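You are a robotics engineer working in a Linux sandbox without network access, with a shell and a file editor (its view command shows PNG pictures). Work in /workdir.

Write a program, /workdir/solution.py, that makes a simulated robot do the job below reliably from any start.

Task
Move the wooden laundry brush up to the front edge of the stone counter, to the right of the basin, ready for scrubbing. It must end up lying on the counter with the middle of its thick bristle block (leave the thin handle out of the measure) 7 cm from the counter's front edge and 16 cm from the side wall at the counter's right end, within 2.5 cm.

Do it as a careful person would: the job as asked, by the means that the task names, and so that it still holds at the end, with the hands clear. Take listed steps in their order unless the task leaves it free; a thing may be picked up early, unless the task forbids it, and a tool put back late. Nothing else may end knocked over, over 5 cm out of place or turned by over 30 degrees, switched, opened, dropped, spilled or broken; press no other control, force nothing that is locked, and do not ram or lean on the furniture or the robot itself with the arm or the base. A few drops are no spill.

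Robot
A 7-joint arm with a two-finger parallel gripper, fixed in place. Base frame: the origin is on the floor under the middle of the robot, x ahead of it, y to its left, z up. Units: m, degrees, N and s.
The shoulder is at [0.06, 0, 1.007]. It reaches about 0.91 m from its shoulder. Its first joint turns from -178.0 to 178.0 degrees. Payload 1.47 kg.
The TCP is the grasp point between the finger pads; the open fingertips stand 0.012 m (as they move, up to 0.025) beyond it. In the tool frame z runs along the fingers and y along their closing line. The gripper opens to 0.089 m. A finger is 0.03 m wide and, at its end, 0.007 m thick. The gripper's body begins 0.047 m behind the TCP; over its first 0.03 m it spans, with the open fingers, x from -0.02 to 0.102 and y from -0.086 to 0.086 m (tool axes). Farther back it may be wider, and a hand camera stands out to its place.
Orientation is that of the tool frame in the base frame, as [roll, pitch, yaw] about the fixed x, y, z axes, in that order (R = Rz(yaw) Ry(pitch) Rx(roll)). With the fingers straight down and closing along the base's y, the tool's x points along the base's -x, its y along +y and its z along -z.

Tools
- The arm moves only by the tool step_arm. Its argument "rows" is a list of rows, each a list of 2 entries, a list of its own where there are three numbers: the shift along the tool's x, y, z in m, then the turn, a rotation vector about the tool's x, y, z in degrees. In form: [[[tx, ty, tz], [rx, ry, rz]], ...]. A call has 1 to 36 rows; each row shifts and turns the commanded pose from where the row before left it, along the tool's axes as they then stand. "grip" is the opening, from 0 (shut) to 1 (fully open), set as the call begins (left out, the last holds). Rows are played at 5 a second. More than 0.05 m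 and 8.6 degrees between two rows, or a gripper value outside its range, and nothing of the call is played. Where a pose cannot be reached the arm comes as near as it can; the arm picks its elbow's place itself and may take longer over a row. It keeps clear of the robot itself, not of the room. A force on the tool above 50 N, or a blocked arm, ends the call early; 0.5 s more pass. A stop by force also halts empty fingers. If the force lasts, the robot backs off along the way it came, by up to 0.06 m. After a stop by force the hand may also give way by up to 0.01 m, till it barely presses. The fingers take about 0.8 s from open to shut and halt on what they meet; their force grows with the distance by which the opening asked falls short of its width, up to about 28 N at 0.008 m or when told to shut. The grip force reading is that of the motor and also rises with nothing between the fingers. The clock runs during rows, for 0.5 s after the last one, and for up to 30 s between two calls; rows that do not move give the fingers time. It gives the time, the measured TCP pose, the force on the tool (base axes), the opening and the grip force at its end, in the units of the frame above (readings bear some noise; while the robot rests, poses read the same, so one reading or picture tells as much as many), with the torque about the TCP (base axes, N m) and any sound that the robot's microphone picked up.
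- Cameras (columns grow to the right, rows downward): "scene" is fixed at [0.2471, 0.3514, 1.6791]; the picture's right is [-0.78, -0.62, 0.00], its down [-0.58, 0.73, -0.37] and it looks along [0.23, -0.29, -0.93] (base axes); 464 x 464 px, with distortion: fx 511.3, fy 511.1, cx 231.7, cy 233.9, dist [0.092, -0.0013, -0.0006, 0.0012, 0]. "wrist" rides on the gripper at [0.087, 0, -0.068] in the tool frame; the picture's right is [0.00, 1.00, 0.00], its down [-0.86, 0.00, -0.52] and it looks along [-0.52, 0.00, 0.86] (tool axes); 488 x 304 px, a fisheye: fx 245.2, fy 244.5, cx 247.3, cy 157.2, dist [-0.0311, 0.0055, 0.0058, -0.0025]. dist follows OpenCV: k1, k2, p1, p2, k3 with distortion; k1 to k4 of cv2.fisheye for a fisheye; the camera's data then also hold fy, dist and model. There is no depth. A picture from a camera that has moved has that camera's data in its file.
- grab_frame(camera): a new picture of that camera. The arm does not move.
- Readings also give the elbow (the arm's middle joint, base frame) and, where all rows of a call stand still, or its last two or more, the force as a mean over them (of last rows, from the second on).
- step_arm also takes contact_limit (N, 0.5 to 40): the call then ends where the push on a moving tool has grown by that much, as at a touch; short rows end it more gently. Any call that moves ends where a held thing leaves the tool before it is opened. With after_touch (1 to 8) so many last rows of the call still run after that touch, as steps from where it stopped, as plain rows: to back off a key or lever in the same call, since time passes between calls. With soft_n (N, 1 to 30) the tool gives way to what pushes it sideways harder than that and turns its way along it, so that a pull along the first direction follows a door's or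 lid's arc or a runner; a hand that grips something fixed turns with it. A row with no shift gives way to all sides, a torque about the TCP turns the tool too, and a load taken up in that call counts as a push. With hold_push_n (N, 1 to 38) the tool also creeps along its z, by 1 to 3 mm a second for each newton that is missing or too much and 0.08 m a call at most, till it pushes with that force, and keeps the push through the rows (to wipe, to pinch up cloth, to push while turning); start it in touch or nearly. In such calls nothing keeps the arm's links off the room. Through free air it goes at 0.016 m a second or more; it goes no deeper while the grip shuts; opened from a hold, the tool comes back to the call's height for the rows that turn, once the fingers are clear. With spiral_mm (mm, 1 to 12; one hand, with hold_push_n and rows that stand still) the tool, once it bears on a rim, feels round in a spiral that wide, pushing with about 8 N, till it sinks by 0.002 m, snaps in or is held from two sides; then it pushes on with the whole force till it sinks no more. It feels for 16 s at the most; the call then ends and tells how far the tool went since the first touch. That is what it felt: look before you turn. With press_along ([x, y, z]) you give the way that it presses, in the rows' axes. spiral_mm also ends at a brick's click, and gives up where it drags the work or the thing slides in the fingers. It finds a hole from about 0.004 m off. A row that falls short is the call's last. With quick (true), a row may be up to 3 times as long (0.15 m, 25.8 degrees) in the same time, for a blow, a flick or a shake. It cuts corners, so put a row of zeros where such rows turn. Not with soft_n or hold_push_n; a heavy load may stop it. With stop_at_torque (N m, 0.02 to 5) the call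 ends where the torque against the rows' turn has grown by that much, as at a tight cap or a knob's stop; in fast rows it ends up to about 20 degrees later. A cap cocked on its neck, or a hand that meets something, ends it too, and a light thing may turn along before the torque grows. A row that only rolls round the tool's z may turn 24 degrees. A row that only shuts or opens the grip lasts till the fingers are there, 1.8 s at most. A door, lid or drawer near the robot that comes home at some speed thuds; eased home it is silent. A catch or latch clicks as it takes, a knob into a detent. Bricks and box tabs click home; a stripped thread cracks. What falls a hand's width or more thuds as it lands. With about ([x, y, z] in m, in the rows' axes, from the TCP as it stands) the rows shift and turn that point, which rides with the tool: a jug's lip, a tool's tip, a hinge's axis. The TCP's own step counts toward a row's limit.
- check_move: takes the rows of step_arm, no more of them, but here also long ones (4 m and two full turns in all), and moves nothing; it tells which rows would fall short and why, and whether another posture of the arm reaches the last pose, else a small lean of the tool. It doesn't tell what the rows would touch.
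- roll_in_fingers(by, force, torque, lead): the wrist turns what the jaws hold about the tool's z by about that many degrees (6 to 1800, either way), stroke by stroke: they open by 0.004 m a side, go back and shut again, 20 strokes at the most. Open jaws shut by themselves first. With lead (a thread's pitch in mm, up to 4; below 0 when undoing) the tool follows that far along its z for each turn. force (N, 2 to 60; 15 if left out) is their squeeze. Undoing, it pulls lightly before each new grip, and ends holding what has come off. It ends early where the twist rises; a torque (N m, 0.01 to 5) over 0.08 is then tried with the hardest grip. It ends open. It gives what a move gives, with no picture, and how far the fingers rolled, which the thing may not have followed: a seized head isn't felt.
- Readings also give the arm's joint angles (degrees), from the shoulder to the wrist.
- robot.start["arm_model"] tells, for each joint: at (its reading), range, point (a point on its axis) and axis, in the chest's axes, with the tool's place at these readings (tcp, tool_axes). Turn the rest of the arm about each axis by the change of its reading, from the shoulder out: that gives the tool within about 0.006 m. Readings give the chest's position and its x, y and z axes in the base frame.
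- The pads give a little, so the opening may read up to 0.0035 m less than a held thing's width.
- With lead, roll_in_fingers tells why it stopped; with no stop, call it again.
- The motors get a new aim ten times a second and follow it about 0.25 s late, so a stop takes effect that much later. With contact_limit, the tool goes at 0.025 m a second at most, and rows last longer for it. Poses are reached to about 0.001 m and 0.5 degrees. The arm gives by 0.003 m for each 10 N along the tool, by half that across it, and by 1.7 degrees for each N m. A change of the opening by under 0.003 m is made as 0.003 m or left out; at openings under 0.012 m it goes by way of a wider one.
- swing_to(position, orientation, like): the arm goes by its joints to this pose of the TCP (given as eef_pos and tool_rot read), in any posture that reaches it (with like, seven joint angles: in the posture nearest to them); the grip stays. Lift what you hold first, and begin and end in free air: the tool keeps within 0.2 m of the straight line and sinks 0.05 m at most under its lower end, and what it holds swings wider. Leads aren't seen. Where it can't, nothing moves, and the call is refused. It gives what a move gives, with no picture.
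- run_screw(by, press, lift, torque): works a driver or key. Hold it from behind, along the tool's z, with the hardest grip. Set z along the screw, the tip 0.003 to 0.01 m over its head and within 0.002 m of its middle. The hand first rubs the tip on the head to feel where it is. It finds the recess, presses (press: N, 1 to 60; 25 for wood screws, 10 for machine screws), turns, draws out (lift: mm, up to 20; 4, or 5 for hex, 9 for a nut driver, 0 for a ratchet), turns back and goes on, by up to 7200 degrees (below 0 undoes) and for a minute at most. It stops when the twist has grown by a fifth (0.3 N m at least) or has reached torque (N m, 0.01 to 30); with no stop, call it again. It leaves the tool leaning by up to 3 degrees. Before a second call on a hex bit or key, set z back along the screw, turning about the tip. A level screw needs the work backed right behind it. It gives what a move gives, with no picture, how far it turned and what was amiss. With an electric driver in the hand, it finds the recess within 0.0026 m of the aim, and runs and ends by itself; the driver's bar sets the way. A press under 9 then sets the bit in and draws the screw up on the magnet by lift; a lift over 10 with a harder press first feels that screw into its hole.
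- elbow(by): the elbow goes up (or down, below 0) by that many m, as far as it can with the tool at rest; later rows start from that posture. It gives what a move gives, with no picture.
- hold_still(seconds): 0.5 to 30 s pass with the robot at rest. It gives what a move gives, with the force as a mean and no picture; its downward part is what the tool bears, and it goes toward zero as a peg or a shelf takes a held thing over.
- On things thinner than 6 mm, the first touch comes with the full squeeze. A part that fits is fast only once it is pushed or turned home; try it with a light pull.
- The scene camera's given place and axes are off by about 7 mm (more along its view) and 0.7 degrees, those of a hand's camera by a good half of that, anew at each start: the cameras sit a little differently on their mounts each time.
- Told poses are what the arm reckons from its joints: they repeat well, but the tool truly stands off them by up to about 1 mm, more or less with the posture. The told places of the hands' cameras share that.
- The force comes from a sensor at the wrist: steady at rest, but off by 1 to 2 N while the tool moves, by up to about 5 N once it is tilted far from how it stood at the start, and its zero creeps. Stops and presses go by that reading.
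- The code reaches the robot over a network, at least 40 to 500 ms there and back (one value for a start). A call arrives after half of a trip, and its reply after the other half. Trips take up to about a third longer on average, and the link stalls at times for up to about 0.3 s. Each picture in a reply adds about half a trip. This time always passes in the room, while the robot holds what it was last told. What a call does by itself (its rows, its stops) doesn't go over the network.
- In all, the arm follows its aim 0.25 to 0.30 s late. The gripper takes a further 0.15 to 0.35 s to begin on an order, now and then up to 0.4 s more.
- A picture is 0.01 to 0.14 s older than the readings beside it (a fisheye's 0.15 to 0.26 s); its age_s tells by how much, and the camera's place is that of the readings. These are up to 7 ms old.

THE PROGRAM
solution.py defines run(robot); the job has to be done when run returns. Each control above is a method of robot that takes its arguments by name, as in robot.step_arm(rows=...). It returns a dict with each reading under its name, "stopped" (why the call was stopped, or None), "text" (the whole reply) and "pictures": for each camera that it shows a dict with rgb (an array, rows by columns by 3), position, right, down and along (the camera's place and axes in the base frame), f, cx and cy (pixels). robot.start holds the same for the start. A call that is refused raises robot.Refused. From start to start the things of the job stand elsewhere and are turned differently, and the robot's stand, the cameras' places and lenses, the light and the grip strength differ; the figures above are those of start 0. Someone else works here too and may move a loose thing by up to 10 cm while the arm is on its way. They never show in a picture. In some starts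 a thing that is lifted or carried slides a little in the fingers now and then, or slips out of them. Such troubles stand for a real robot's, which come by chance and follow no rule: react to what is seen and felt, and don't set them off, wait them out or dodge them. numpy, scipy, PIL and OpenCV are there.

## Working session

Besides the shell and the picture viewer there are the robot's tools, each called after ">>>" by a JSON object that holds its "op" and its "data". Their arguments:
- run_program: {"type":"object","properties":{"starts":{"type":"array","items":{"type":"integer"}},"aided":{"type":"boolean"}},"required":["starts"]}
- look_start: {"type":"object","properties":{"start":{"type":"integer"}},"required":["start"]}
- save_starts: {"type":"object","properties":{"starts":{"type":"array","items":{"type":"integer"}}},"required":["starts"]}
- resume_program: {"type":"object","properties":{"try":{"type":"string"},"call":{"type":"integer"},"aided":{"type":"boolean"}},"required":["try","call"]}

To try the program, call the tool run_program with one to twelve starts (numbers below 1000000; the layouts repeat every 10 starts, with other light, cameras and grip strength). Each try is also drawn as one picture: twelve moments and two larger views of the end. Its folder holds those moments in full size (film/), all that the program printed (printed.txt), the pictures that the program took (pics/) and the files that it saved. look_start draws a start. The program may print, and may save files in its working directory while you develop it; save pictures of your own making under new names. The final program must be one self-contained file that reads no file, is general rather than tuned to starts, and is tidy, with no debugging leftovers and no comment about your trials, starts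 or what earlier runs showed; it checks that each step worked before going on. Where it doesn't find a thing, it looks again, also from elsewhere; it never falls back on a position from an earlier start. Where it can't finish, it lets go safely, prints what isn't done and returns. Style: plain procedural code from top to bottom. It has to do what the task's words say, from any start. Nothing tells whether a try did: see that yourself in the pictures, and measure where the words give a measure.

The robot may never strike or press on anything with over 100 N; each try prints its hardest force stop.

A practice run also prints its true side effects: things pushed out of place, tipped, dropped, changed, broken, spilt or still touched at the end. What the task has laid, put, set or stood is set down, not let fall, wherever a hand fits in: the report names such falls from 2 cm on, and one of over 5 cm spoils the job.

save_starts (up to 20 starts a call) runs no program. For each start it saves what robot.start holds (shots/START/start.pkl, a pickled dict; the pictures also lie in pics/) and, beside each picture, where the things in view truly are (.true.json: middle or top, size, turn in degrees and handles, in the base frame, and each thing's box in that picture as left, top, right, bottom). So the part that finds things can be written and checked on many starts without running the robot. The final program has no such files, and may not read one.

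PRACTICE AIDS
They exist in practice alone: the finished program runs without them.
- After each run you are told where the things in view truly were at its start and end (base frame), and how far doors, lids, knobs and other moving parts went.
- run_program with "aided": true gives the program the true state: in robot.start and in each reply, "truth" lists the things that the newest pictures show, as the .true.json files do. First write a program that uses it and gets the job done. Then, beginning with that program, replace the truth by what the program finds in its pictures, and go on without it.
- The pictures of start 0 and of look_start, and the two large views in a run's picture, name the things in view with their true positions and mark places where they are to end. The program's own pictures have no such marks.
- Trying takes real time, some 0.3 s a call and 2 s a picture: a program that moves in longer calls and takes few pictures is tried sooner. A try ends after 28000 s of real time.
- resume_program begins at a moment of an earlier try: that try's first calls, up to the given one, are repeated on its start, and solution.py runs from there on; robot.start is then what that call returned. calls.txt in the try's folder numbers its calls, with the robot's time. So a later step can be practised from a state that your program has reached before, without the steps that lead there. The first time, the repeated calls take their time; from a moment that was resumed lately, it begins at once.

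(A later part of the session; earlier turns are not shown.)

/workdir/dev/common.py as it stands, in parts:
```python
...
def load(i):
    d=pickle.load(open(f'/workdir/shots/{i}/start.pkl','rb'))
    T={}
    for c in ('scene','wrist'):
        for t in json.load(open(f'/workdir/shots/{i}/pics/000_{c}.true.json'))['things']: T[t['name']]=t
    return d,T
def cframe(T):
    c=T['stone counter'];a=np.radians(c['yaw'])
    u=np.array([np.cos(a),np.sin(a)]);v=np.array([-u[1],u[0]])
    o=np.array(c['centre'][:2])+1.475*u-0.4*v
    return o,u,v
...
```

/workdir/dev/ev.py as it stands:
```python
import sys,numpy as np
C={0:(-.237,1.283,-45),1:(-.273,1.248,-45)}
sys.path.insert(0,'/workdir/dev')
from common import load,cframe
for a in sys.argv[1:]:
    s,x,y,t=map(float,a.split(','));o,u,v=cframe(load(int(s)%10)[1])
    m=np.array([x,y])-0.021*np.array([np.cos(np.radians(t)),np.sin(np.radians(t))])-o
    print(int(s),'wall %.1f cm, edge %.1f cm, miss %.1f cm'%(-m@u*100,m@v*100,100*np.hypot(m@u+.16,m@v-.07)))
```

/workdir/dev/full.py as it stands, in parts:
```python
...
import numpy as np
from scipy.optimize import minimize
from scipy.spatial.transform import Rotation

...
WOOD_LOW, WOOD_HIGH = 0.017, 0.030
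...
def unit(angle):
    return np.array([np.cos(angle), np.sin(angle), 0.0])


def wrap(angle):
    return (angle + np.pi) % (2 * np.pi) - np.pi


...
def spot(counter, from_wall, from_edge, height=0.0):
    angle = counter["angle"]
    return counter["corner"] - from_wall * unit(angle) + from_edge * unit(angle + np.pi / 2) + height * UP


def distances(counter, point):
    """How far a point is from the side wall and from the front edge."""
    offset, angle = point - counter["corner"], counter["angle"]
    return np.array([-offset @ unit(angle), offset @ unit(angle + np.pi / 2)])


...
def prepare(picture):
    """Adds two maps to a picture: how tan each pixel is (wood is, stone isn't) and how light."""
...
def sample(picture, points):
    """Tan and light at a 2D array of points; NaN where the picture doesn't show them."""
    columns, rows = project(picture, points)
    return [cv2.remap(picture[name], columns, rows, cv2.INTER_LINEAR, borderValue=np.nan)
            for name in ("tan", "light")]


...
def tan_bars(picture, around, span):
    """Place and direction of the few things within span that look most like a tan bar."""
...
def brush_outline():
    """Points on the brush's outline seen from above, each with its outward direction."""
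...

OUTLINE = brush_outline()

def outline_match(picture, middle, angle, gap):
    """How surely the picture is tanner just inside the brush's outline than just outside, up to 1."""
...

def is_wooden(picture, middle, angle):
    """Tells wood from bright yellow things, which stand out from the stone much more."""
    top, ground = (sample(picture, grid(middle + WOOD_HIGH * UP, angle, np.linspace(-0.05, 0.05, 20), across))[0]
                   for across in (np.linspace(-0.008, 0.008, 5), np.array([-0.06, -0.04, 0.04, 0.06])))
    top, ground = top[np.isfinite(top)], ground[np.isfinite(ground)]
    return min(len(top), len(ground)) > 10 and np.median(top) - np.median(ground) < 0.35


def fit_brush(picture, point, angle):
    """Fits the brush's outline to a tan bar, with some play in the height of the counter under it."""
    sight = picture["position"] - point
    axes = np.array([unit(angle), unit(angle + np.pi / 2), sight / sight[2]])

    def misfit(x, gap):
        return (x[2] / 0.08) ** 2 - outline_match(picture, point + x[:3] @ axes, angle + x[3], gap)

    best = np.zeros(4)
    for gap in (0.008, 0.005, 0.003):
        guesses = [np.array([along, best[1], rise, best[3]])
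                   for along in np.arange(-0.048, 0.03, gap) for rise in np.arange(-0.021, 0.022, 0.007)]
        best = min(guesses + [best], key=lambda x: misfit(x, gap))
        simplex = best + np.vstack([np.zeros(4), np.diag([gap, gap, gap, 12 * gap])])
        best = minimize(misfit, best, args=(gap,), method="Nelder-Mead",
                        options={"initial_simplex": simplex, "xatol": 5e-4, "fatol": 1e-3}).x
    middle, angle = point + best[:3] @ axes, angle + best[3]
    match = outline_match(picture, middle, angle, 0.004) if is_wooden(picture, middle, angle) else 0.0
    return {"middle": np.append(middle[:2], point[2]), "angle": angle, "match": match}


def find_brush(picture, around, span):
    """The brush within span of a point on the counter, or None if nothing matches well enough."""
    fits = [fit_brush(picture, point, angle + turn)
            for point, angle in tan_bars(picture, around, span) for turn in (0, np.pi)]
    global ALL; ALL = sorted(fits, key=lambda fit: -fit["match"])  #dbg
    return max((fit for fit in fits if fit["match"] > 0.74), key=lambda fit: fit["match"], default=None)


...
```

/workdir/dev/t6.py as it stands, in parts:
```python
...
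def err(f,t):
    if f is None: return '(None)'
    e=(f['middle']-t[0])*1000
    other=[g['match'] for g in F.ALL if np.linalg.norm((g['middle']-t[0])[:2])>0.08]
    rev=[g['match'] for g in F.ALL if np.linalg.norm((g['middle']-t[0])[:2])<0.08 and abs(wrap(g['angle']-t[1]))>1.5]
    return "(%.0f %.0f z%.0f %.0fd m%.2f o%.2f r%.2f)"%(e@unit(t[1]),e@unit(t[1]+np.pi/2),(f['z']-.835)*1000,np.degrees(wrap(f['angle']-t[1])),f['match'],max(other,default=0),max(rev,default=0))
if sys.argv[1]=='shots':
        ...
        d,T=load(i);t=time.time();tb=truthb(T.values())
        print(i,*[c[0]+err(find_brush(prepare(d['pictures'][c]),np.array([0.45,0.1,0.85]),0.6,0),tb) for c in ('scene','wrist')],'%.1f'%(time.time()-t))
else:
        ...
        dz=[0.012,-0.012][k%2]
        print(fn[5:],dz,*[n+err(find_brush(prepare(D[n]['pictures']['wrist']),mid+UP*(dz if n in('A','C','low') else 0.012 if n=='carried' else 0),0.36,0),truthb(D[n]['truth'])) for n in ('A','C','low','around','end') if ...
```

>>> {"op": "run_program", "data": {"starts": [10,12,18,33,38,9,43,48,59,40]}}

```text
start 10: the program ran to its end; ended at 96 s after 34 calls; force stops 0; side effects: none; picture: runs/012_start10/film.png
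truly, at the start (base frame, m): wooden laundry brush middle [0.57, 0.275, 0.852], turned -35.0 degrees; stone counter middle [-0.237, 1.283, 0.837], turned -45.0 degrees; tissue middle [0.526, 0.04, 1.344], its own corners [[0.573, 0.083, 1.294], [0.478, -0.003, 1.294], [0.483, -0.002, 1.393], [0.567, 0.083, 1.394]], 7% lying open
truly, at the end (base frame, m): wooden laundry brush middle [0.474, 0.107, 0.852], turned -45.0 degrees; stone counter middle [-0.237, 1.283, 0.837], turned -45.0 degrees; tissue middle [0.526, 0.04, 1.344], its own corners [[0.573, 0.083, 1.294], [0.478, -0.003, 1.294], [0.483, -0.002, 1.393], [0.567, 0.083, 1.394]], 7% lying open; pink face wash bottle middle [0.583, 0.485, 0.888], turned -95.0 degrees; dry shampoo can middle [0.757, 0.386, 0.96], turned 65.0 degrees; big detergent jug middle [0.151, 0.447, 0.952], turned -52.0 degrees; tooth glass middle [0.666, 0.477, 0.883], turned -45.0 degrees
truly, parts that move: pink face wash bottle lid turns from 0 (shut) to 150 (open) degrees: 118 at the start, 118 to 118 on the way, 118 at the end; basin tap lever turns from 0 (shut) to 28 (open) degrees: -0 at the start, -0 to -0 on the way, -0 at the end; dry shampoo nozzle slides from 0 (shut) to 4 (open) mm: -0 at the start, -0 to -0 on the way, -0 at the end
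short [ 0.26 -0.28  1.12  2.78] [-51.8, -44.5, 20.4, 125.1, 14.3, 97.3, 140.2]
rough [ 0.518 -0.03   0.85 ] -44.5 0.85 0.54
fit [ 0.5233 -0.0415  0.836 ] -44.8 0.74 0.41
see (array([0.213, 0.254]), 10, np.float64(0.94)) 
see (array([0.211, 0.254]), 10, np.float64(0.94)) 
touch 0.855 [-0.7, -0.4, 0.8] lean [-0.  0.]
around [-0.001  0.001  0.   ] 0.84
down [0.4593, 0.1213, 0.8638] 0.0334 [0.2, 0.0, -0.3]
see (array([0.161, 0.07 ]), 0, np.float64(0.93)) 
clock 95.9
Done: the brush lies at its place.

start 12: the program ran to its end; ended at 124 s after 40 calls; force stops 0; side effects: none; picture: runs/012_start12/film.png
truly, at the start (base frame, m): wooden laundry brush middle [0.678, 0.155, 0.852], turned -35.0 degrees; stone counter middle [-0.167, 1.213, 0.837], turned -45.0 degrees; tissue middle [0.596, -0.03, 1.344], its own corners [[0.644, 0.013, 1.294], [0.549, -0.074, 1.294], [0.554, -0.073, 1.393], [0.638, 0.013, 1.394]], 7% lying open
truly, at the end (base frame, m): wooden laundry brush middle [0.545, 0.04, 0.852], turned -45.0 degrees; stone counter middle [-0.167, 1.213, 0.837], turned -45.0 degrees; tissue middle [0.596, -0.03, 1.344], its own corners [[0.644, 0.013, 1.294], [0.549, -0.074, 1.294], [0.554, -0.073, 1.393], [0.638, 0.013, 1.394]], 7% lying open; pink face wash bottle middle [0.655, 0.413, 0.888], turned -95.0 degrees; dry shampoo can middle [0.829, 0.314, 0.96], turned 65.0 degrees; big detergent jug middle [0.222, 0.377, 0.952], turned -52.0 degrees; tooth glass middle [0.737, 0.405, 0.883], turned -45.0 degrees
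truly, parts that move: pink face wash bottle lid turns from 0 (shut) to 150 (open) degrees: 118 at the start, 118 to 118 on the way, 118 at the end; dry shampoo nozzle slides from 0 (shut) to 4 (open) mm: -0 at the start, -0 to -0 on the way, -0 at the end
rough [ 0.59  -0.095  0.85 ] -44.7 0.85 0.54
fit [ 0.5944 -0.1107  0.834 ] -45.2 0.75 0.41
see (array([0.147, 0.244]), 10, np.float64(0.89)) 
see (array([0.149, 0.244]), 10, np.float64(0.94)) 
touch 0.8887 [-0.2, -0.6, 1.1] lean [-0.  0.]
see (array([0.196, 0.272]), 10, np.float64(0.93)) 
see (array([0.193, 0.271]), 10, np.float64(0.94)) 
touch 0.855 [-0.3, -0.5, 1.2] lean [-0.  0.]
around [-0.002  0.002  0.   ] 0.87
down [0.531, 0.0527, 0.8637] 0.0336 [-0.3, -0.6, 0.1]
see (array([0.162, 0.072]), -1, np.float64(0.94)) 
clock 124.0
Done: the brush lies at its place.

start 18: the program ran to its end; ended at 113 s after 35 calls; force stops 0; side effects: none; picture: runs/012_start18/film.png
truly, at the start (base frame, m): wooden laundry brush middle [0.341, 0.566, 0.852], turned 10.0 degrees; stone counter middle [-1.025, 0.64, 0.837], turned 0.0 degrees; tissue middle [0.393, 0.3, 1.344], its own corners [[0.397, 0.364, 1.294], [0.391, 0.236, 1.294], [0.394, 0.24, 1.393], [0.392, 0.36, 1.394]], 7% lying open; silicone face scrubber middle [0.438, 0.365, 1.309], turned -90.0 degrees; spare key middle [0.438, 0.475, 1.291], turned -90.0 degrees; sliding bathroom door middle [0.646, 0.43, 1.034], slid to 0.658 (shut 0.0, open 0.658)
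truly, at the end (base frame, m): wooden laundry brush middle [0.301, 0.304, 0.852], turned 0.0 degrees; stone counter middle [-1.025, 0.64, 0.837], turned 0.0 degrees; pink face wash bottle lid middle [0.148, 0.672, 0.955], turned to 118.0 degrees (shut 0.0, open 150.0); pink face wash bottle middle [0.128, 0.655, 0.888], turned -50.0 degrees; toothbrush middle [0.213, 0.702, 0.929], turned -2.0 degrees; dry shampoo can middle [0.321, 0.708, 0.96], turned 110.0 degrees; tooth glass middle [0.192, 0.708, 0.883], turned 0.0 degrees; tooth glass middle [0.109, 0.712, 0.883], turned 0.0 degrees; comb middle [0.305, 0.668, 1.199], turned 105.0 degrees; dosing cap middle [-0.01, 0.697, 0.864], turned 0.0 degrees; striped scarf middle [-0.03, 0.513, 0.742], its own corners [[-0.098, 0.548, 0.731], [-0.098, 0.523, 0.748], [-0.103, 0.523, 0.701], [-0.103, 0.52, 0.696]], 7% lying open; small wash bowl middle [-0.028, 0.505, 0.747], turned 0.0 degrees; spare key middle [0.438, 0.475, 1.291], turned -90.0 degrees; silicone face scrubber middle [0.438, 0.365, 1.309], turned -90.0 degrees; big detergent jug middle [-0.159, 0.323, 0.952], turned -7.0 degrees; tissue middle [0.393, 0.3, 1.344], its own corners [[0.397, 0.364, 1.294], [0.391, 0.236, 1.294], [0.394, 0.24, 1.393], [0.392, 0.36, 1.394]], 7% lying open
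truly, parts that move: sliding bathroom door slides from 0 (shut) to 658 (open) mm: 658 at the start, 658 to 658 on the way, 658 at the end; pink face wash bottle lid turns from 0 (shut) to 150 (open) degrees: 118 at the start, 118 to 118 on the way, 118 at the end; dry shampoo nozzle slides from 0 (shut) to 4 (open) mm: -0 at the start, -0 to -0 on the way, -0 at the end
rough [0.414 0.249 0.85 ] -0.8 0.7 0.62
fit [0.4459 0.2327 0.82  ] -0.3 0.71 0.43
see None 0.65
see (array([0.122, 0.322]), 10, np.float64(0.89)) 
see (array([0.119, 0.326]), 9, np.float64(0.94)) 
touch 0.8582 [0.1, -0.1, 0.8] lean [-1.  5.]
around [0.    0.001 0.   ] 0.92
down [0.2859, 0.3036, 0.8798] 0.034 [0.5, 0.2, 0.1]
see None 0.52
see (array([0.161, 0.059]), -1, np.float64(0.89)) 
clock 112.2
Done: the brush lies at its place.

start 33: the program ran to its end; ended at 100 s after 32 calls; force stops 0; side effects: none; picture: runs/012_start33/film.png
truly, at the start (base frame, m): wooden laundry brush middle [0.633, 0.139, 0.852], turned -35.0 degrees; stone counter middle [-0.202, 1.177, 0.837], turned -45.0 degrees; silicone face scrubber middle [0.639, -0.051, 1.309], turned -135.0 degrees
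truly, at the end (base frame, m): wooden laundry brush middle [0.508, 0.002, 0.852], turned -45.0 degrees; stone counter middle [-0.202, 1.177, 0.837], turned -45.0 degrees; silicone face scrubber middle [0.639, -0.051, 1.309], turned -135.0 degrees; pink face wash bottle middle [0.667, 0.33, 0.888], turned -95.0 degrees; spare key middle [0.716, 0.026, 1.291], turned -135.0 degrees; toothbrush middle [0.76, 0.304, 0.929], turned -47.0 degrees; dry shampoo can middle [0.84, 0.232, 0.96], turned 65.0 degrees; tooth glass middle [0.749, 0.323, 0.883], turned -45.0 degrees; big detergent jug middle [0.187, 0.341, 0.952], turned -52.0 degrees
truly, parts that move: pink face wash bottle lid turns from 0 (shut) to 150 (open) degrees: 118 at the start, 118 to 118 on the way, 118 at the end; basin tap lever turns from 0 (shut) to 28 (open) degrees: -0 at the start, -0 to -0 on the way, -0 at the end; dry shampoo nozzle slides from 0 (shut) to 4 (open) mm: -0 at the start, -0 to -0 on the way, -0 at the end
rough [ 0.553 -0.129  0.85 ] -44.5 0.87 0.58
fit [ 0.5581 -0.1463  0.834 ] -44.8 0.77 0.46
see (array([0.173, 0.252]), 9, np.float64(0.89)) 
see (array([0.166, 0.254]), 9, np.float64(0.94)) 
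touch 0.8552 [-0.3, 0.1, 0.2] lean [-0.  0.]
around [-0.001  0.001  0.   ] 0.82
down [0.4944, 0.0155, 0.8644] 0.0337 [-0.7, 0.2, 0.8]
see (array([0.16 , 0.071]), 0, np.float64(0.93)) 
clock 99.3
Done: the brush lies at its place.

start 38: the program ran to its end; ended at 126 s after 41 calls; force stops 0; side effects: none; picture: runs/012_start38/film.png
truly, at the start (base frame, m): wooden laundry brush middle [0.341, 0.566, 0.852], turned 10.0 degrees; stone counter middle [-1.025, 0.64, 0.837], turned 0.0 degrees; tissue middle [0.393, 0.3, 1.344], its own corners [[0.397, 0.364, 1.294], [0.391, 0.236, 1.294], [0.394, 0.24, 1.393], [0.392, 0.36, 1.394]], 7% lying open; silicone face scrubber middle [0.438, 0.365, 1.309], turned -90.0 degrees; spare key middle [0.438, 0.475, 1.291], turned -90.0 degrees; hanging tissue pack middle [0.398, 0.3, 1.568], turned -90.0 degrees
truly, at the end (base frame, m): wooden laundry brush middle [0.305, 0.31, 0.852], turned 0.0 degrees; stone counter middle [-1.025, 0.64, 0.837], turned 0.0 degrees; silicone face scrubber middle [0.438, 0.365, 1.309], turned -90.0 degrees; tissue middle [0.393, 0.3, 1.344], its own corners [[0.397, 0.364, 1.294], [0.391, 0.236, 1.294], [0.394, 0.24, 1.393], [0.392, 0.36, 1.394]], 7% lying open; spare key middle [0.438, 0.475, 1.291], turned -90.0 degrees; sliding bathroom door middle [0.646, 0.43, 1.034], slid to 0.658 (shut 0.0, open 0.658); pink face wash bottle lid middle [0.148, 0.672, 0.955], turned to 118.0 degrees (shut 0.0, open 150.0); pink face wash bottle middle [0.128, 0.655, 0.888], turned -50.0 degrees; comb middle [0.305, 0.668, 1.199], turned 105.0 degrees; dry shampoo can middle [0.321, 0.708, 0.96], turned 110.0 degrees; toothbrush middle [0.213, 0.702, 0.929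], turned -2.0 degrees; big detergent jug middle [-0.159, 0.323, 0.952], turned -7.0 degrees; tooth glass middle [0.192, 0.708, 0.883], turned 0.0 degrees
truly, parts that move: pink face wash bottle lid turns from 0 (shut) to 150 (open) degrees: 118 at the start, 118 to 118 on the way, 118 at the end; dry shampoo nozzle slides from 0 (shut) to 4 (open) mm: -0 at the start, -0 to -0 on the way, -0 at the end; sliding bathroom door slides from 0 (shut) to 658 (open) mm: 658 at the start, 658 to 658 on the way, 658 at the end
rough [0.429 0.25  0.85 ] -0.3 0.73 0.62
fit [0.4448 0.2397 0.832 ] -0.3 0.73 0.47
see None 0.7
see (array([0.128, 0.321]), 10, np.float64(0.92)) 
see (array([0.126, 0.322]), 10, np.float64(0.93)) 
touch 0.8852 [-0.4, -0.2, 1.1] lean [-1.  4.]
see (array([0.15 , 0.375]), 8, np.float64(0.93)) 
see (array([0.148, 0.374]), 8, np.float64(0.94)) 
touch 0.8641 [0.1, -0.4, 0.6] lean [-2. 15.]
around [-0.    -0.001  0.   ] 0.88
down [0.2855, 0.3092, 0.8844] 0.0341 [-0.6, -0.1, 1.3]
see (array([0.161, 0.069]), 0, np.float64(0.92)) 
clock 125.8
Done: the brush lies at its place.

start 9: the program ran to its end; ended at 88 s after 29 calls; force stops 0; side effects: none; picture: runs/012_start9/film.png
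truly, at the start (base frame, m): wooden laundry brush middle [0.539, -0.241, 0.852], turned -80.0 degrees; stone counter middle [0.64, 1.025, 0.837], turned -90.0 degrees; detergent jug cap middle [0.327, 0.188, 1.076], turned -97.0 degrees; big detergent jug middle [0.323, 0.159, 0.952], turned -97.0 degrees; pink face wash bottle lid middle [0.672, -0.191, 0.955], turned to 118.0 degrees (shut 0.0, open 150.0); pink face wash bottle middle [0.655, -0.171, 0.888], turned -140.0 degrees; basin tap lever middle [0.685, 0.069, 0.941], turned to -0.0 degrees (shut 0.0, open 28.0); striped scarf middle [0.513, 0.03, 0.742], its own corners [[0.548, 0.098, 0.731], [0.523, 0.098, 0.748], [0.523, 0.103, 0.701], [0.521, 0.103, 0.696]], 7% lying open; silicone face scrubber middle [0.365, -0.438, 1.309], turned 180.0 degrees; small wash bowl middle [0.505, 0.028, 0.747], turned -90.0 degrees; dosing cap middle [0.697, -0.033, 0.864], turned -90.0 degrees; toothbrush middle [0.702, -0.256, 0.929], turned -92.0 degrees; tooth glass middle [0.712, -0.152, 0.883], turned -90.0 degrees; spare key middle [0.475, -0.438, 1.291], turned 180.0 degrees; tooth glass middle [0.708, -0.235, 0.883], turned -90.0 degrees
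truly, at the end (base frame, m): wooden laundry brush middle [0.309, -0.304, 0.852], turned -90.0 degrees; stone counter middle [0.64, 1.025, 0.837], turned -90.0 degrees; silicone face scrubber middle [0.365, -0.438, 1.309], turned 180.0 degrees; spare key middle [0.475, -0.438, 1.291], turned 180.0 degrees; pink face wash bottle middle [0.655, -0.171, 0.888], turned -140.0 degrees; toothbrush middle [0.702, -0.256, 0.929], turned -92.0 degrees; dry shampoo can middle [0.708, -0.364, 0.96], turned 20.0 degrees; tooth glass middle [0.708, -0.235, 0.883], turned -90.0 degrees; big detergent jug middle [0.323, 0.159, 0.952], turned -97.0 degrees
truly, parts that move: pink face wash bottle lid turns from 0 (shut) to 150 (open) degrees: 118 at the start, 118 to 118 on the way, 118 at the end; basin tap lever turns from 0 (shut) to 28 (open) degrees: -0 at the start, -0 to -0 on the way, -0 at the end; dry shampoo nozzle slides from 0 (shut) to 4 (open) mm: -0 at the start, -0 to -0 on the way, -0 at the end
rough [ 0.248 -0.428  0.85 ] -89.5 0.89 0.51
fit [ 0.2379 -0.4478  0.832 ] -90.2 0.79 0.4
see (array([0.222, 0.294]), 10, np.float64(0.92)) 
see (array([0.222, 0.294]), 10, np.float64(0.94)) 
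touch 0.855 [0.1, 0.0, 0.5] lean [-0.  0.]
around [ 0.001 -0.001  0.   ] 0.91
down [0.3087, -0.2879, 0.8637] 0.0335 [0.0, 0.1, 0.1]
see (array([0.16 , 0.067]), 0, np.float64(0.93)) 
clock 87.5
Done: the brush lies at its place.

start 43: the program ran to its end; ended at 91 s after 28 calls; force stops 0; side effects: none; picture: runs/012_start43/film.png
truly, at the start (base frame, m): wooden laundry brush middle [0.633, 0.139, 0.852], turned -35.0 degrees; stone counter middle [-0.202, 1.177, 0.837], turned -45.0 degrees; detergent jug cap middle [0.169, 0.364, 1.076], turned -52.0 degrees; big detergent jug middle [0.187, 0.341, 0.952], turned -52.0 degrees; striped scarf middle [0.412, 0.384, 0.742], its own corners [[0.388, 0.457, 0.731], [0.371, 0.44, 0.748], [0.368, 0.443, 0.701], [0.366, 0.441, 0.696]], 7% lying open; small wash bowl middle [0.408, 0.377, 0.747], turned -45.0 degrees; dosing cap middle [0.599, 0.458, 0.864], turned -45.0 degrees; pink face wash bottle middle [0.667, 0.33, 0.888], turned -95.0 degrees; pink face wash bottle lid middle [0.693, 0.328, 0.955], turned to 118.0 degrees (shut 0.0, open 150.0); tooth glass middle [0.694, 0.384, 0.883], turned -45.0 degrees
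truly, at the end (base frame, m): wooden laundry brush middle [0.51, 0.004, 0.852], turned -45.0 degrees; stone counter middle [-0.202, 1.177, 0.837], turned -45.0 degrees; pink face wash bottle middle [0.667, 0.33, 0.888], turned -95.0 degrees; toothbrush middle [0.76, 0.304, 0.929], turned -47.0 degrees; dry shampoo can middle [0.84, 0.232, 0.96], turned 65.0 degrees; tooth glass middle [0.749, 0.323, 0.883], turned -45.0 degrees; big detergent jug middle [0.187, 0.341, 0.952], turned -52.0 degrees
truly, parts that move: pink face wash bottle lid turns from 0 (shut) to 150 (open) degrees: 118 at the start, 118 to 118 on the way, 118 at the end; dry shampoo nozzle slides from 0 (shut) to 4 (open) mm: -0 at the start, -0 to -0 on the way, -0 at the end
rough [ 0.553 -0.13   0.85 ] -44.8 0.86 0.58
fit [ 0.5587 -0.1437  0.838 ] -44.8 0.76 0.43
see (array([0.175, 0.25 ]), 10, np.float64(0.89)) 
see (array([0.167, 0.251]), 10, np.float64(0.95)) 
touch 0.8551 [-0.1, 0.1, 0.7] lean [-0.  0.]
around [0.002 0.    0.   ] 0.91
down [0.4956, 0.0186, 0.8639] 0.0335 [-0.3, -0.1, 0.8]
see (array([0.161, 0.072]), 0, np.float64(0.93)) 
clock 90.1
Done: the brush lies at its place.

start 48: the program ran to its end; ended at 91 s after 30 calls; force stops 0; side effects: none; picture: runs/012_start48/film.png
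truly, at the start (base frame, m): wooden laundry brush middle [0.341, 0.566, 0.852], turned 10.0 degrees; stone counter middle [-1.025, 0.64, 0.837], turned 0.0 degrees; detergent jug cap middle [-0.188, 0.327, 1.076], turned -7.0 degrees; big detergent jug middle [-0.159, 0.323, 0.952], turned -7.0 degrees; basin tap lever middle [-0.069, 0.685, 0.941], turned to -0.0 degrees (shut 0.0, open 28.0); pink face wash bottle lid middle [0.148, 0.672, 0.955], turned to 118.0 degrees (shut 0.0, open 150.0); dosing cap middle [-0.01, 0.697, 0.864], turned 0.0 degrees; pink face wash bottle middle [0.128, 0.655, 0.888], turned -50.0 degrees; striped scarf middle [-0.03, 0.513, 0.742], its own corners [[-0.098, 0.548, 0.731], [-0.098, 0.523, 0.748], [-0.103, 0.523, 0.701], [-0.103, 0.52, 0.696]], 7% lying open; small wash bowl middle [-0.028, 0.505, 0.747], turned 0.0 degrees; spray can middle [-0.358, 0.372, 0.895], turned 160.0 degrees; tooth glass middle [0.109, 0.712, 0.883], turned 0.0 degrees; toothbrush middle [0.213, 0.702, 0.929], turned -2.0 degrees; tooth glass middle [0.192, 0.708, 0.883], turned 0.0 degrees; comb middle [0.305, 0.668, 1.199], turned 105.0 degrees
truly, at the end (base frame, m): wooden laundry brush middle [0.311, 0.312, 0.852], turned 0.0 degrees; stone counter middle [-1.025, 0.64, 0.837], turned 0.0 degrees; pink face wash bottle lid middle [0.148, 0.672, 0.955], turned to 118.0 degrees (shut 0.0, open 150.0); pink face wash bottle middle [0.128, 0.655, 0.888], turned -50.0 degrees; dry shampoo can middle [0.321, 0.708, 0.96], turned 110.0 degrees; toothbrush middle [0.213, 0.702, 0.929], turned -2.0 degrees; comb middle [0.305, 0.668, 1.199], turned 105.0 degrees; big detergent jug middle [-0.159, 0.323, 0.952], turned -7.0 degrees; tooth glass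 middle [0.192, 0.708, 0.883], turned 0.0 degrees
truly, parts that move: basin tap lever turns from 0 (shut) to 28 (open) degrees: -0 at the start, -0 to -0 on the way, -0 at the end; pink face wash bottle lid turns from 0 (shut) to 150 (open) degrees: 118 at the start, 118 to 118 on the way, 118 at the end; dry shampoo nozzle slides from 0 (shut) to 4 (open) mm: -0 at the start, -0 to -0 on the way, -0 at the end
rough [0.422 0.252 0.85 ] -0.8 0.71 0.57
fit [0.4442 0.2428 0.832 ] 0.2 0.72 0.41
see None 0.68
see (array([0.128, 0.321]), 10, np.float64(0.91)) 
see (array([0.126, 0.319]), 10, np.float64(0.94)) 
touch 0.8577 [0.1, -0.2, 0.3] lean [-1.  4.]
around [ 0.001 -0.001  0.   ] 0.91
down [0.2845, 0.3125, 0.8789] 0.034 [-0.3, -0.1, 0.1]
see (array([0.158, 0.07 ]), 0, np.float64(0.91)) 
clock 90.4
Done: the brush lies at its place.

start 59: the program ran to its end; ended at 99 s after 31 calls; force stops 0; side effects: none; picture: runs/012_start59/film.png
truly, at the start (base frame, m): wooden laundry brush middle [0.539, -0.241, 0.852], turned -80.0 degrees; stone counter middle [0.64, 1.025, 0.837], turned -90.0 degrees; tissue middle [0.3, -0.393, 1.344], its own corners [[0.364, -0.397, 1.294], [0.236, -0.391, 1.294], [0.24, -0.394, 1.393], [0.36, -0.392, 1.394]], 7% lying open; silicone face scrubber middle [0.365, -0.438, 1.309], turned -180.0 degrees; hanging tissue pack middle [0.3, -0.398, 1.568], turned 180.0 degrees; bathroom door thumb turn middle [0.081, -0.663, 0.954], turned to 90.0 degrees (shut 0.0, open 90.0); sliding bathroom door middle [0.43, -0.646, 1.034], slid to 0.658 (shut 0.0, open 0.658)
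truly, at the end (base frame, m): wooden laundry brush middle [0.305, -0.305, 0.852], turned -90.0 degrees; stone counter middle [0.64, 1.025, 0.837], turned -90.0 degrees; silicone face scrubber middle [0.365, -0.438, 1.309], turned -180.0 degrees; tissue middle [0.3, -0.393, 1.344], its own corners [[0.364, -0.397, 1.294], [0.236, -0.391, 1.294], [0.24, -0.394, 1.393], [0.36, -0.392, 1.394]], 7% lying open; pink face wash bottle middle [0.655, -0.171, 0.888], turned -140.0 degrees; toothbrush middle [0.702, -0.256, 0.929], turned -92.0 degrees; dry shampoo can middle [0.708, -0.364, 0.96], turned 20.0 degrees; big detergent jug middle [0.323, 0.159, 0.952], turned -97.0 degrees; tooth glass middle [0.708, -0.235, 0.883], turned -90.0 degrees
truly, parts that move: bathroom door thumb turn turns from 0 (shut) to 90 (open) degrees: 90 at the start, 90 to 90 on the way, 90 at the end; sliding bathroom door slides from 0 (shut) to 658 (open) mm: 658 at the start, 658 to 658 on the way, 658 at the end; pink face wash bottle lid turns from 0 (shut) to 150 (open) degrees: 118 at the start, 118 to 118 on the way, 118 at the end; basin tap lever turns from 0 (shut) to 28 (open) degrees: -0 at the start, -0 to -0 on the way, -0 at the end
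rough [ 0.249 -0.426  0.85 ] -89.1 0.89 0.58
fit [ 0.2349 -0.4418  0.834 ] -90.3 0.8 0.41
see (array([0.226, 0.296]), 11, np.float64(0.91)) 
see (array([0.225, 0.296]), 11, np.float64(0.94)) 
touch 0.8548 [-0.2, 0.1, 0.7] lean [-0.  0.]
around [ 0.001 -0.001  0.   ] 0.91
down [0.3052, -0.2816, 0.8641] 0.0335 [-0.3, 0.7, 1.0]
see (array([0.16 , 0.066]), 0, np.float64(0.94)) 
clock 98.8
Done: the brush lies at its place.

start 40: the program ran to its end; ended at 76 s after 27 calls; force stops 0; side effects: none; picture: runs/012_start40/film.png
truly, at the start (base frame, m): wooden laundry brush middle [0.57, 0.275, 0.852], turned -35.0 degrees; stone counter middle [-0.237, 1.283, 0.837], turned -45.0 degrees; pink face wash bottle lid middle [0.609, 0.482, 0.955], turned to 118.0 degrees (shut 0.0, open 150.0); pink face wash bottle middle [0.583, 0.485, 0.888], turned -95.0 degrees; toothbrush middle [0.677, 0.458, 0.929], turned -47.0 degrees; dry shampoo can middle [0.757, 0.386, 0.96], turned 65.0 degrees; tooth glass middle [0.666, 0.477, 0.883], turned -45.0 degrees; big detergent jug middle [0.151, 0.447, 0.952], turned -52.0 degrees; tooth glass middle [0.61, 0.538, 0.883], turned -45.0 degrees; tissue middle [0.526, 0.04, 1.344], its own corners [[0.573, 0.083, 1.294], [0.478, -0.003, 1.294], [0.483, -0.002, 1.393], [0.567, 0.083, 1.394]], 7% lying open; basin tap lever middle [0.471, 0.64, 0.941], turned to -0.0 degrees (shut 0.0, open 28.0); striped scarf middle [0.376, 0.49, 0.742], its own corners [[0.353, 0.563, 0.731], [0.335, 0.546, 0.748], [0.332, 0.549, 0.701], [0.331, 0.547, 0.696]], 7% lying open; small wash bowl middle [0.372, 0.483, 0.747], turned -45.0 degrees; dosing cap middle [0.515, 0.612, 0.864], turned -45.0 degrees
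truly, at the end (base frame, m): wooden laundry brush middle [0.472, 0.11, 0.852], turned -45.0 degrees; stone counter middle [-0.237, 1.283, 0.837], turned -45.0 degrees; tissue middle [0.526, 0.04, 1.344], its own corners [[0.573, 0.083, 1.294], [0.478, -0.003, 1.294], [0.483, -0.002, 1.393], [0.567, 0.083, 1.394]], 7% lying open; pink face wash bottle lid middle [0.609, 0.482, 0.955], turned to 118.0 degrees (shut 0.0, open 150.0); pink face wash bottle middle [0.583, 0.485, 0.888], turned -95.0 degrees; dry shampoo can middle [0.757, 0.386, 0.96], turned 65.0 degrees; big detergent jug middle [0.151, 0.447, 0.952], turned -52.0 degrees; tooth glass middle [0.666, 0.477, 0.883], turned -45.0 degrees
truly, parts that move: pink face wash bottle lid turns from 0 (shut) to 150 (open) degrees: 118 at the start, 118 to 118 on the way, 118 at the end; basin tap lever turns from 0 (shut) to 28 (open) degrees: -0 at the start, -0 to -0 on the way, -0 at the end; dry shampoo nozzle slides from 0 (shut) to 4 (open) mm: -0 at the start, -0 to -0 on the way, -0 at the end
rough [ 0.514 -0.028  0.85 ] -45.0 0.88 0.58
fit [ 0.5217 -0.041   0.836 ] -45.5 0.78 0.44
see (array([0.211, 0.253]), 10, np.float64(0.92)) 
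see (array([0.209, 0.253]), 10, np.float64(0.93)) 
touch 0.855 [0.1, 0.1, 0.7] lean [-0.  0.]
around [0.001 0.001 0.   ] 0.82
down [0.459, 0.123, 0.8634] 0.0335 [0.1, -0.1, 0.0]
see (array([0.161, 0.072]), 0, np.float64(0.93)) 
clock 74.9
Done: the brush lies at its place.
```

```bash
cd /workdir; python3 dev/ev.py 10,.474,.107,-45 12,.545,.04,-45 18,.301,.304,0 33,.508,.002,-45 38,.305,.31,0 9,.309,-.304,-90 43,.51,.004,-45 48,.311,.312,0 59,.305,-.305,-90 40,.472,.11,-45; ls runs/012_start18/pics | tr '\n' ' '; python3 - <<'E'
import cv2,glob,numpy as np
f=sorted(glob.glob('/workdir/runs/012_start18/pics/*wrist.png'))
g=sorted(glob.glob('/workdir/runs/012_start38/pics/*wrist.png'))
I=[cv2.imread(x) for x in [f[4],f[-2],f[-1],g[4],g[-3],g[-2]]]
cv2.imwrite('/workdir/dev/a.png',np.vstack([np.hstack(I[:3]),np.hstack(I[3:])]))
E
```

```text
10 wall 16.2 cm, edge 7.1 cm, miss 0.2 cm
12 wall 16.3 cm, edge 7.4 cm, miss 0.5 cm
18 wall 17.0 cm, edge 6.4 cm, miss 1.2 cm
33 wall 16.3 cm, edge 7.1 cm, miss 0.3 cm
38 wall 16.6 cm, edge 7.0 cm, miss 0.6 cm
9 wall 16.7 cm, edge 6.9 cm, miss 0.7 cm
43 wall 16.3 cm, edge 7.4 cm, miss 0.5 cm
48 wall 16.0 cm, edge 7.2 cm, miss 0.2 cm
59 wall 16.6 cm, edge 6.5 cm, miss 0.8 cm
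40 wall 16.5 cm, edge 7.2 cm, miss 0.6 cm
000_scene.json 000_scene.png 000_wrist.json 000_wrist.png 017_wrist.json 017_wrist.png 020_wrist.json 020_wrist.png 023_wrist.json 023_wrist.png 024_wrist.json 024_wrist.png 027_wrist.json 027_wrist.png 030_wrist.json 030_wrist.png 035_wrist.json 035_wrist.png 045_wrist.json 045_wrist.png 048_wrist.json 048_wrist.png 
```

View /workdir/dev/a.png

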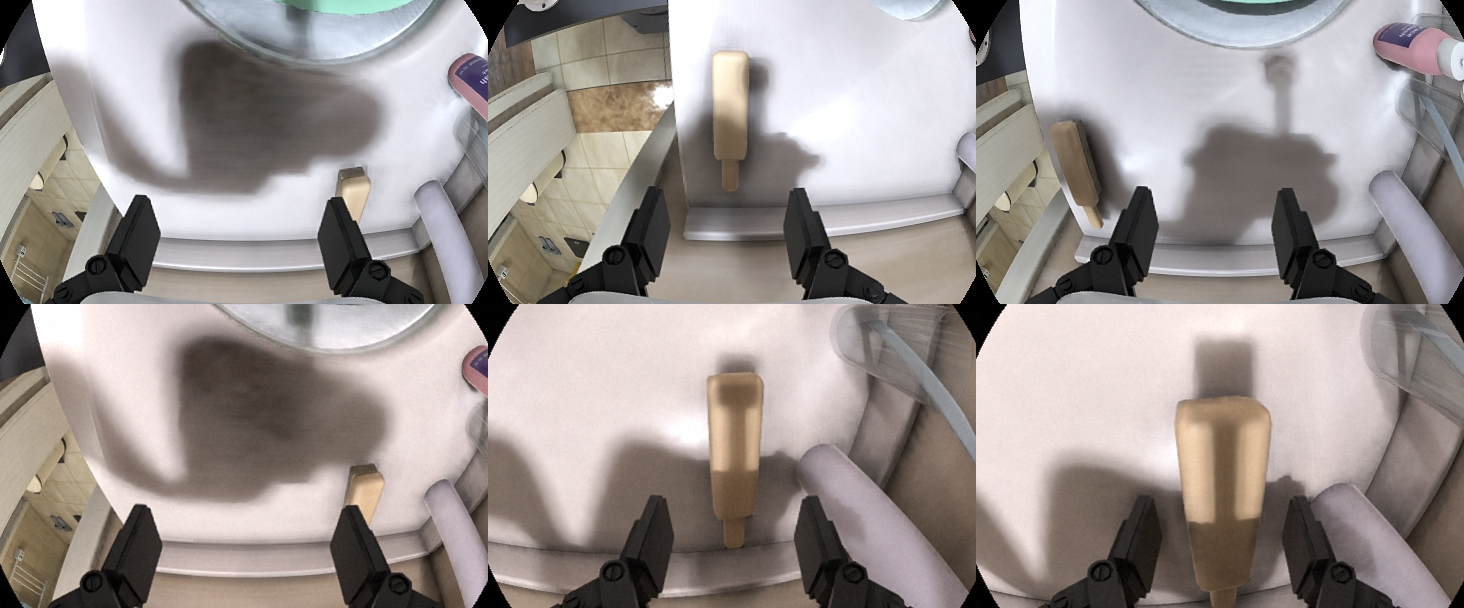

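```bash
cd /workdir; cat > dev/pic.py <<'E'
import json,cv2,numpy as np,sys
sys.path.insert(0,'/workdir/dev')
import full as F
def pic(fn):
    d=json.load(open(fn[:-4]+'.json'))
    d=d.get('camera',d) if isinstance(d.get('camera'),dict) else d
    for k in('position','right','down','along'): d[k]=np.array(d[k])
    d['rgb']=cv2.imread(fn)[...,::-1].copy()
    return F.prepare(d)
E
cat runs/012_start18/pics/045_wrist.json; python3 - <<'E'
import sys;sys.path.insert(0,'dev')
from pic import *
p=pic('runs/012_start18/pics/045_wrist.png')
c={'corner':np.array([0.4459,0.2327,0.82]),'angle':np.radians(-.3)}
for pt,a in F.tan_bars(p,F.spot(c,.22,.24),.36):
    print(np.round(F.distances(c,pt),3),round(np.degrees(a)),[(np.round(F.distances(c,f['middle']),3),round(f['match'],2)) for f in (F.fit_brush(p,pt,a),F.fit_brush(p,pt,a+np.pi))])
f=F.fit_brush(p,F.spot(c,.16,.063),0.);print(f)
t=np.nan_to_num(p['tan'],nan=-.2)
cv2.imwrite('dev/a.png',np.clip((t+.2)*300,0,255).astype(np.uint8))
print(np.round(p['tan'][60:190:10,215:275:5],2))
E
```

```text
{"position": [0.199, 0.3029, 1.0724], "right": [0.0043, 1.0, 0.0022], "down": [0.8501, -0.0048, 0.5266], "along": [0.5266, -0.0004, -0.8501], "f": 245.2, "cx": 247.3, "cy": 157.2, "fy": 244.5, "dist": [-0.0311, 0.0055, 0.0058, -0.0025], "model": "fisheye", "age_s": 0.175}[0.158 0.063] 165 [(array([0.165, 0.064]), np.float64(0.52)), (array([0.208, 0.066]), np.float64(0.47))]
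[ 0.168 -0.065] 90 [(array([ 0.179, -0.049]), np.float64(0.36)), (array([ 0.176, -0.072]), np.float64(0.33))]
[ 0.015 -0.005] 165 [(array([-0.012, -0.02 ]), np.float64(0.41)), (array([ 0.05 , -0.012]), np.float64(0.38))]
[-0.051  0.501] 105 [(array([-0.064,  0.448]), np.float64(0.2)), (array([-0.065,  0.55 ]), np.float64(0.19))]
[-0.011 -0.162] 165 [(array([-0.034, -0.181]), np.float64(0.2)), (array([ 0.021, -0.135]), np.float64(0.27))]
[0.097 0.064] 22 [(array([0.096, 0.068]), np.float64(0.37)), (array([0.075, 0.071]), np.float64(0.35))]
{'middle': array([0.28514768, 0.2977175 , 0.82      ]), 'angle': np.float64(-0.018132486969434793), 'match': np.float64(0.9275944808433796)}
[[-0.04 -0.04  0.09  0.06  0.07  0.09  0.09  0.1   0.12  0.09 -0.04 -0.04]
 [-0.05 -0.04  0.08  0.09  0.1   0.11  0.12  0.11  0.14  0.11 -0.01 -0.  ]
 [-0.04 -0.04  0.08  0.09  0.1   0.12  0.12  0.12  0.15  0.09 -0.01 -0.01]
 [-0.04 -0.04  0.08  0.1   0.12  0.12  0.12  0.12  0.14  0.07 -0.03 -0.02]
 [-0.04 -0.04  0.07  0.11  0.13  0.13  0.13  0.13  0.14  0.04 -0.05 -0.04]
 [-0.03 -0.03  0.1   0.13  0.14  0.15  0.14  0.13  0.14  0.02 -0.05 -0.05]
 [ 0.01  0.02  0.11  0.18  0.19  0.19  0.18  0.16  0.16  0.01 -0.04 -0.04]
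 [ 0.06  0.05  0.12  0.2   0.21  0.2   0.21  0.2   0.18  0.01 -0.01 -0.02]
 [ 0.05  0.06  0.13  0.21  0.21  0.21  0.22  0.21  0.19  0.04 -0.    0.01]
 [ 0.07  0.06  0.11  0.21  0.22  0.22  0.23  0.21  0.19  0.05  0.02  0.02]
 [ 0.06  0.06  0.06  0.11  0.2   0.22  0.2    nan   nan  0.04  0.03  0.03]
 [ 0.06  0.06  0.05  0.05  0.2   0.24  0.24  0.13  0.06  0.04  0.03  0.02]
 [ 0.05  0.06  0.06  0.05  0.19  0.25  0.24  0.09  0.04  0.02  0.02  0.03]]
```

```bash
cd /workdir; python3 - <<'E'
s=open('dev/full.py').read()
s=s.replace('''    best = np.zeros(4)
    for gap in''','''    guesses = [np.array([0.0, across, 0.0, turn])
               for across in np.arange(-0.012, 0.013, 0.004) for turn in np.radians(np.arange(-20, 21, 4))]
    best = min(guesses, key=lambda x: misfit(x, 0.006))
    for gap in''')
open('dev/full.py','w').write(s)
E
cat > dev/t7.py <<'E'
import sys,glob,re;sys.path.insert(0,'/workdir/dev')
from pic import *
from common import load,cframe
rng=np.random.default_rng(0);n=bad=0
for run in sys.argv[1:]:
    s=int(run.split('start')[1]);o,u,v=cframe(load(s%10)[1]);a=np.arctan2(u[1],u[0])
    for fn in sorted(glob.glob(run+'/pics/*wrist.png'))[1:]:
        p=pic(fn)
        if p['position'][2]<0.96: continue
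        R=[]
        for k in range(3):
            c={'corner':np.r_[o+rng.uniform(-.01,.01,2),.835+rng.uniform(-.016,.012)],'angle':a}
            F.find_brush(p,F.spot(c,.22,.24),.36);f=F.ALL[0]
            R.append([*F.distances({'corner':np.r_[o,0],'angle':a},f['middle']),f['match']])
        R=np.array(R);n+=1
        if R[:,2].min()<0.8 and R[:,2].max()>0.7 or (R[:,2].min()>0.74 and np.ptp(R[:,:2],axis=0).max()>0.015): bad+=1;print(fn[5:-10],'z%.2f'%p['position'][2],np.round(R,2).tolist())
print(n,bad)
E
(python3 dev/t7.py runs/010_* runs/012_start1* > dev/o1.txt & python3 dev/t7.py runs/012_start[3-9]* > dev/o2.txt; wait); cat dev/o1.txt dev/o2.txt
```

```text
010_start11/pics/026 z1.14 [[0.18, 0.34, 0.75], [0.18, 0.33, 0.76], [0.18, 0.33, 0.76]]
010_start25/pics/028 z1.01 [[0.19, 0.25, 0.95], [0.19, 0.25, 0.95], [0.13, 0.0, 0.67]]
010_start31/pics/023 z1.17 [[0.18, 0.33, 0.88], [0.18, 0.33, 0.88], [0.27, -0.0, 0.57]]
010_start31/pics/026 z1.14 [[0.17, 0.34, 0.77], [0.18, 0.33, 0.78], [0.17, 0.34, 0.77]]
012_start12/pics/039 z1.00 [[0.15, 0.28, 0.62], [0.19, 0.27, 0.94], [0.19, 0.27, 0.94]]
012_start18/pics/020 z1.13 [[0.13, 0.31, 0.79], [0.13, 0.31, 0.79], [0.13, 0.3, 0.78]]
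012_start18/pics/048 z1.05 [[0.17, 0.05, 0.89], [0.18, 0.1, 0.68], [0.17, 0.05, 0.89]]
45 7
012_start33/pics/024 z1.01 [[0.16, 0.26, 0.88], [0.18, 0.25, 0.88], [0.18, 0.25, 0.88]]
012_start33/pics/028 z1.01 [[0.17, 0.25, 0.94], [0.17, 0.25, 0.94], [0.11, -0.02, 0.67]]
012_start38/pics/020 z1.14 [[0.13, 0.32, 0.79], [0.13, 0.32, 0.79], [0.13, 0.31, 0.8]]
012_start38/pics/023 z1.01 [[0.14, 0.32, 0.71], [0.14, 0.32, 0.68], [0.14, 0.32, 0.68]]
012_start48/pics/016 z1.14 [[0.14, 0.32, 0.79], [0.13, 0.33, 0.78], [0.14, 0.32, 0.79]]
012_start59/pics/020 z1.14 [[0.23, 0.29, 0.79], [0.23, 0.29, 0.79], [0.23, 0.3, 0.79]]
46 6
```

```bash
cd /workdir; cat > dev/t8.py <<'E'
import sys,glob,re;sys.path.insert(0,'/workdir/dev')
from pic import *
from common import load,cframe
rng=np.random.default_rng(1)
for fn in sys.argv[1:]:
    s=int(fn.split('start')[1].split('/')[0]);o,u,v=cframe(load(s%10)[1]);a=np.arctan2(u[1],u[0]);p=pic(fn);C={'corner':np.r_[o,0],'angle':a}
    k=0
    for _ in range(14):
        c={'corner':np.r_[o+rng.uniform(-.01,.01,2),.835+rng.uniform(-.016,.012)],'angle':a}
        F.find_brush(p,F.spot(c,.22,.24),.36)
        if F.ALL[0]['match']<0.8:
            print(fn[5:],round(c['corner'][2],3))
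            for pt,an in F.tan_bars(p,F.spot(c,.22,.24),.36)[:3]:
                print('   ',np.round(F.distances(C,pt),3),round(np.degrees(F.wrap(an-a))),[(np.round(F.distances(C,f['middle']),3).tolist(),round(np.degrees(F.wrap(f['angle']-a))),round(float(f['match']),2)) for f in (F.fit_brush(p,pt,an),F.fit_brush(p,pt,an+np.pi))])
            k+=1
            if k==1: break
E
python3 dev/t8.py runs/010_start25/pics/028_wrist.png runs/010_start31/pics/023_wrist.png runs/012_start12/pics/039_wrist.png runs/012_start33/pics/028_wrist.png runs/012_start18/pics/048_wrist.png
```

```text
010_start31/pics/023_wrist.png 0.832
    [0.448 0.464] 105 [([0.46, 0.479], 116, 0.0), ([0.45, 0.46], -66, 0.0)]
    [0.136 0.337] -172 [([0.133, 0.34], -176, 0.6), ([0.132, 0.344], 21, 0.43)]
    [0.452 0.411] 75 [([0.46, 0.395], 71, 0.54), ([0.448, 0.442], -101, 0.0)]
012_start12/pics/039_wrist.png 0.827
    [0.147 0.278] -165 [([0.152, 0.283], -164, 0.62), ([0.139, 0.281], 5, 0.39)]
    [ 0.123 -0.007] 135 [([0.133, 0.013], 124, 0.38), ([0.11, -0.021], -50, 0.58)]
    [-0.084  0.001] 83 [([-0.098, 0.026], 52, 0.14), ([-0.103, 0.025], -95, 0.2)]
012_start33/pics/028_wrist.png 0.842
    [0.142 0.263] -172 [([0.127, 0.263], -165, 0.64), ([0.138, 0.263], 17, 0.41)]
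    [0.126 0.006] 128 [([0.1, -0.031], 127, 0.65), ([0.112, -0.01], -52, 0.65)]
    [0.299 0.391] 113 [([0.3, 0.416], 106, 0.23), ([0.3, 0.416], -72, 0.23)]
012_start18/pics/048_wrist.png 0.842
    [0.153 0.083] 172 [([0.143, 0.068], -175, 0.5), ([0.179, 0.093], 4, 0.64)]
    [0.138 0.557] 45 [([0.138, 0.557], 29, 0.28), ([0.156, 0.558], -128, 0.33)]
    [0.262 0.507] 52 [([0.254, 0.503], 54, 0.52), ([0.244, 0.521], -118, 0.43)]
```

```bash
cd /workdir; python3 - <<'E'
s=open('dev/full.py').read()
s=s.replace("from scipy.optimize import minimize\n","")
s=s.replace("    return np.array([np.cos(angle), np.sin(angle), 0.0])","    return np.stack([np.cos(angle), np.sin(angle), np.zeros_like(angle, dtype=float)], axis=-1)")
a=s.index('OUTLINE = brush_outline()');b=s.index('def is_wooden')
s=s[:a]+'''def outline_match(picture, middles, angles, gap):
    """For each place of the brush: how surely it is tanner just inside its outline than outside, up to 1."""
    outline = brush_outline()
    axes = np.stack([unit(angles), unit(angles + np.pi / 2)], axis=1)
    points, outward = middles[:, None] + outline[:, :2] @ axes, outline[:, 2:] @ axes
    facing = ((picture["position"] - points) * outward).sum(axis=2) > 0
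    points[..., 2] += np.where(facing, WOOD_LOW, WOOD_HIGH)
    inner, outer = (sample(picture, points + offset * outward)[0] for offset in (-gap, gap))
    steps = np.tanh((inner - outer) / 0.1)
    return np.nansum(steps, axis=1) / np.maximum(np.isfinite(steps).sum(axis=1), 0.6 * len(outline))


'''+s[b:]
a=s.index('def fit_brush');b=s.index('def find_brush')
s=s[:a]+'''def fit_brush(picture, point, angle):
    """Fits the brush's outline to a tan bar, from coarse to fine, with some play in its height."""
    sight = picture["position"] - point
    axes = np.array([unit(angle), unit(angle + np.pi / 2), sight / sight[2]])
    best = np.zeros(4)
    for gap, spans, counts in ((0.007, (0.064, 0.016, 0.014, 0.35), (17, 9, 3, 11)),
                               (0.004, (0.012, 0.004, 0.014, 0.07), (9, 5, 7, 5)),
                               (0.004, (0.003, 0.002, 0.004, 0.02), (7, 5, 5, 5))):
        ranges = [np.linspace(-span, span, count) for span, count in zip(spans, counts)]
        trials = best + np.stack(np.meshgrid(*ranges), axis=-1).reshape(-1, 4)
        matches = outline_match(picture, point + trials[:, :3] @ axes, angle + trials[:, 3], gap)
        winner = np.argmax(matches - (trials[:, 2] / 0.08) ** 2)
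        best, match = trials[winner], matches[winner]
    middle, angle = point + best[:3] @ axes, angle + best[3]
    return {"middle": np.append(middle[:2], point[2]), "angle": angle,
            "match": match if is_wooden(picture, middle, angle) else 0.0}


'''+s[b:]
open('dev/full.py','w').write(s)
E
sed -i "s/ z%.0f %.0fd/ %.0fd/; s/,(f\['z'\]-.835)\*1000//; s/,0\.6,0),tb/,0.75) or F.ALL[0],tb/; s/,0.36,0),truthb/,0.36) or F.ALL[0],truthb/" dev/t6.py
(python3 dev/t7.py runs/010_* runs/012_start1* > dev/o1.txt & python3 dev/t7.py runs/012_start[3-9]* > dev/o2.txt; wait); cat dev/o1.txt dev/o2.txt
```

```text
010_start11/pics/026 z1.14 [[0.18, 0.34, 0.74], [0.18, 0.33, 0.76], [0.18, 0.33, 0.76]]
010_start31/pics/026 z1.14 [[0.17, 0.34, 0.78], [0.18, 0.33, 0.77], [0.17, 0.34, 0.78]]
012_start18/pics/020 z1.13 [[0.13, 0.31, 0.78], [0.13, 0.31, 0.79], [0.13, 0.3, 0.78]]
45 3
012_start33/pics/024 z1.01 [[0.16, 0.26, 0.87], [0.18, 0.25, 0.88], [0.18, 0.25, 0.88]]
012_start38/pics/020 z1.14 [[0.13, 0.31, 0.8], [0.13, 0.32, 0.8], [0.13, 0.32, 0.8]]
012_start38/pics/023 z1.01 [[0.13, 0.33, 0.74], [0.14, 0.32, 0.7], [0.14, 0.32, 0.71]]
012_start38/pics/024 z1.01 [[0.15, 0.32, 0.69], [0.14, 0.32, 0.71], [0.14, 0.32, 0.71]]
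012_start48/pics/016 z1.14 [[0.14, 0.32, 0.79], [0.13, 0.33, 0.78], [0.14, 0.32, 0.79]]
012_start48/pics/020 z1.01 [[0.13, 0.33, 0.7], [0.15, 0.32, 0.68], [0.15, 0.32, 0.68]]
012_start59/pics/020 z1.14 [[0.23, 0.29, 0.8], [0.23, 0.29, 0.8], [0.23, 0.3, 0.79]]
46 7
```

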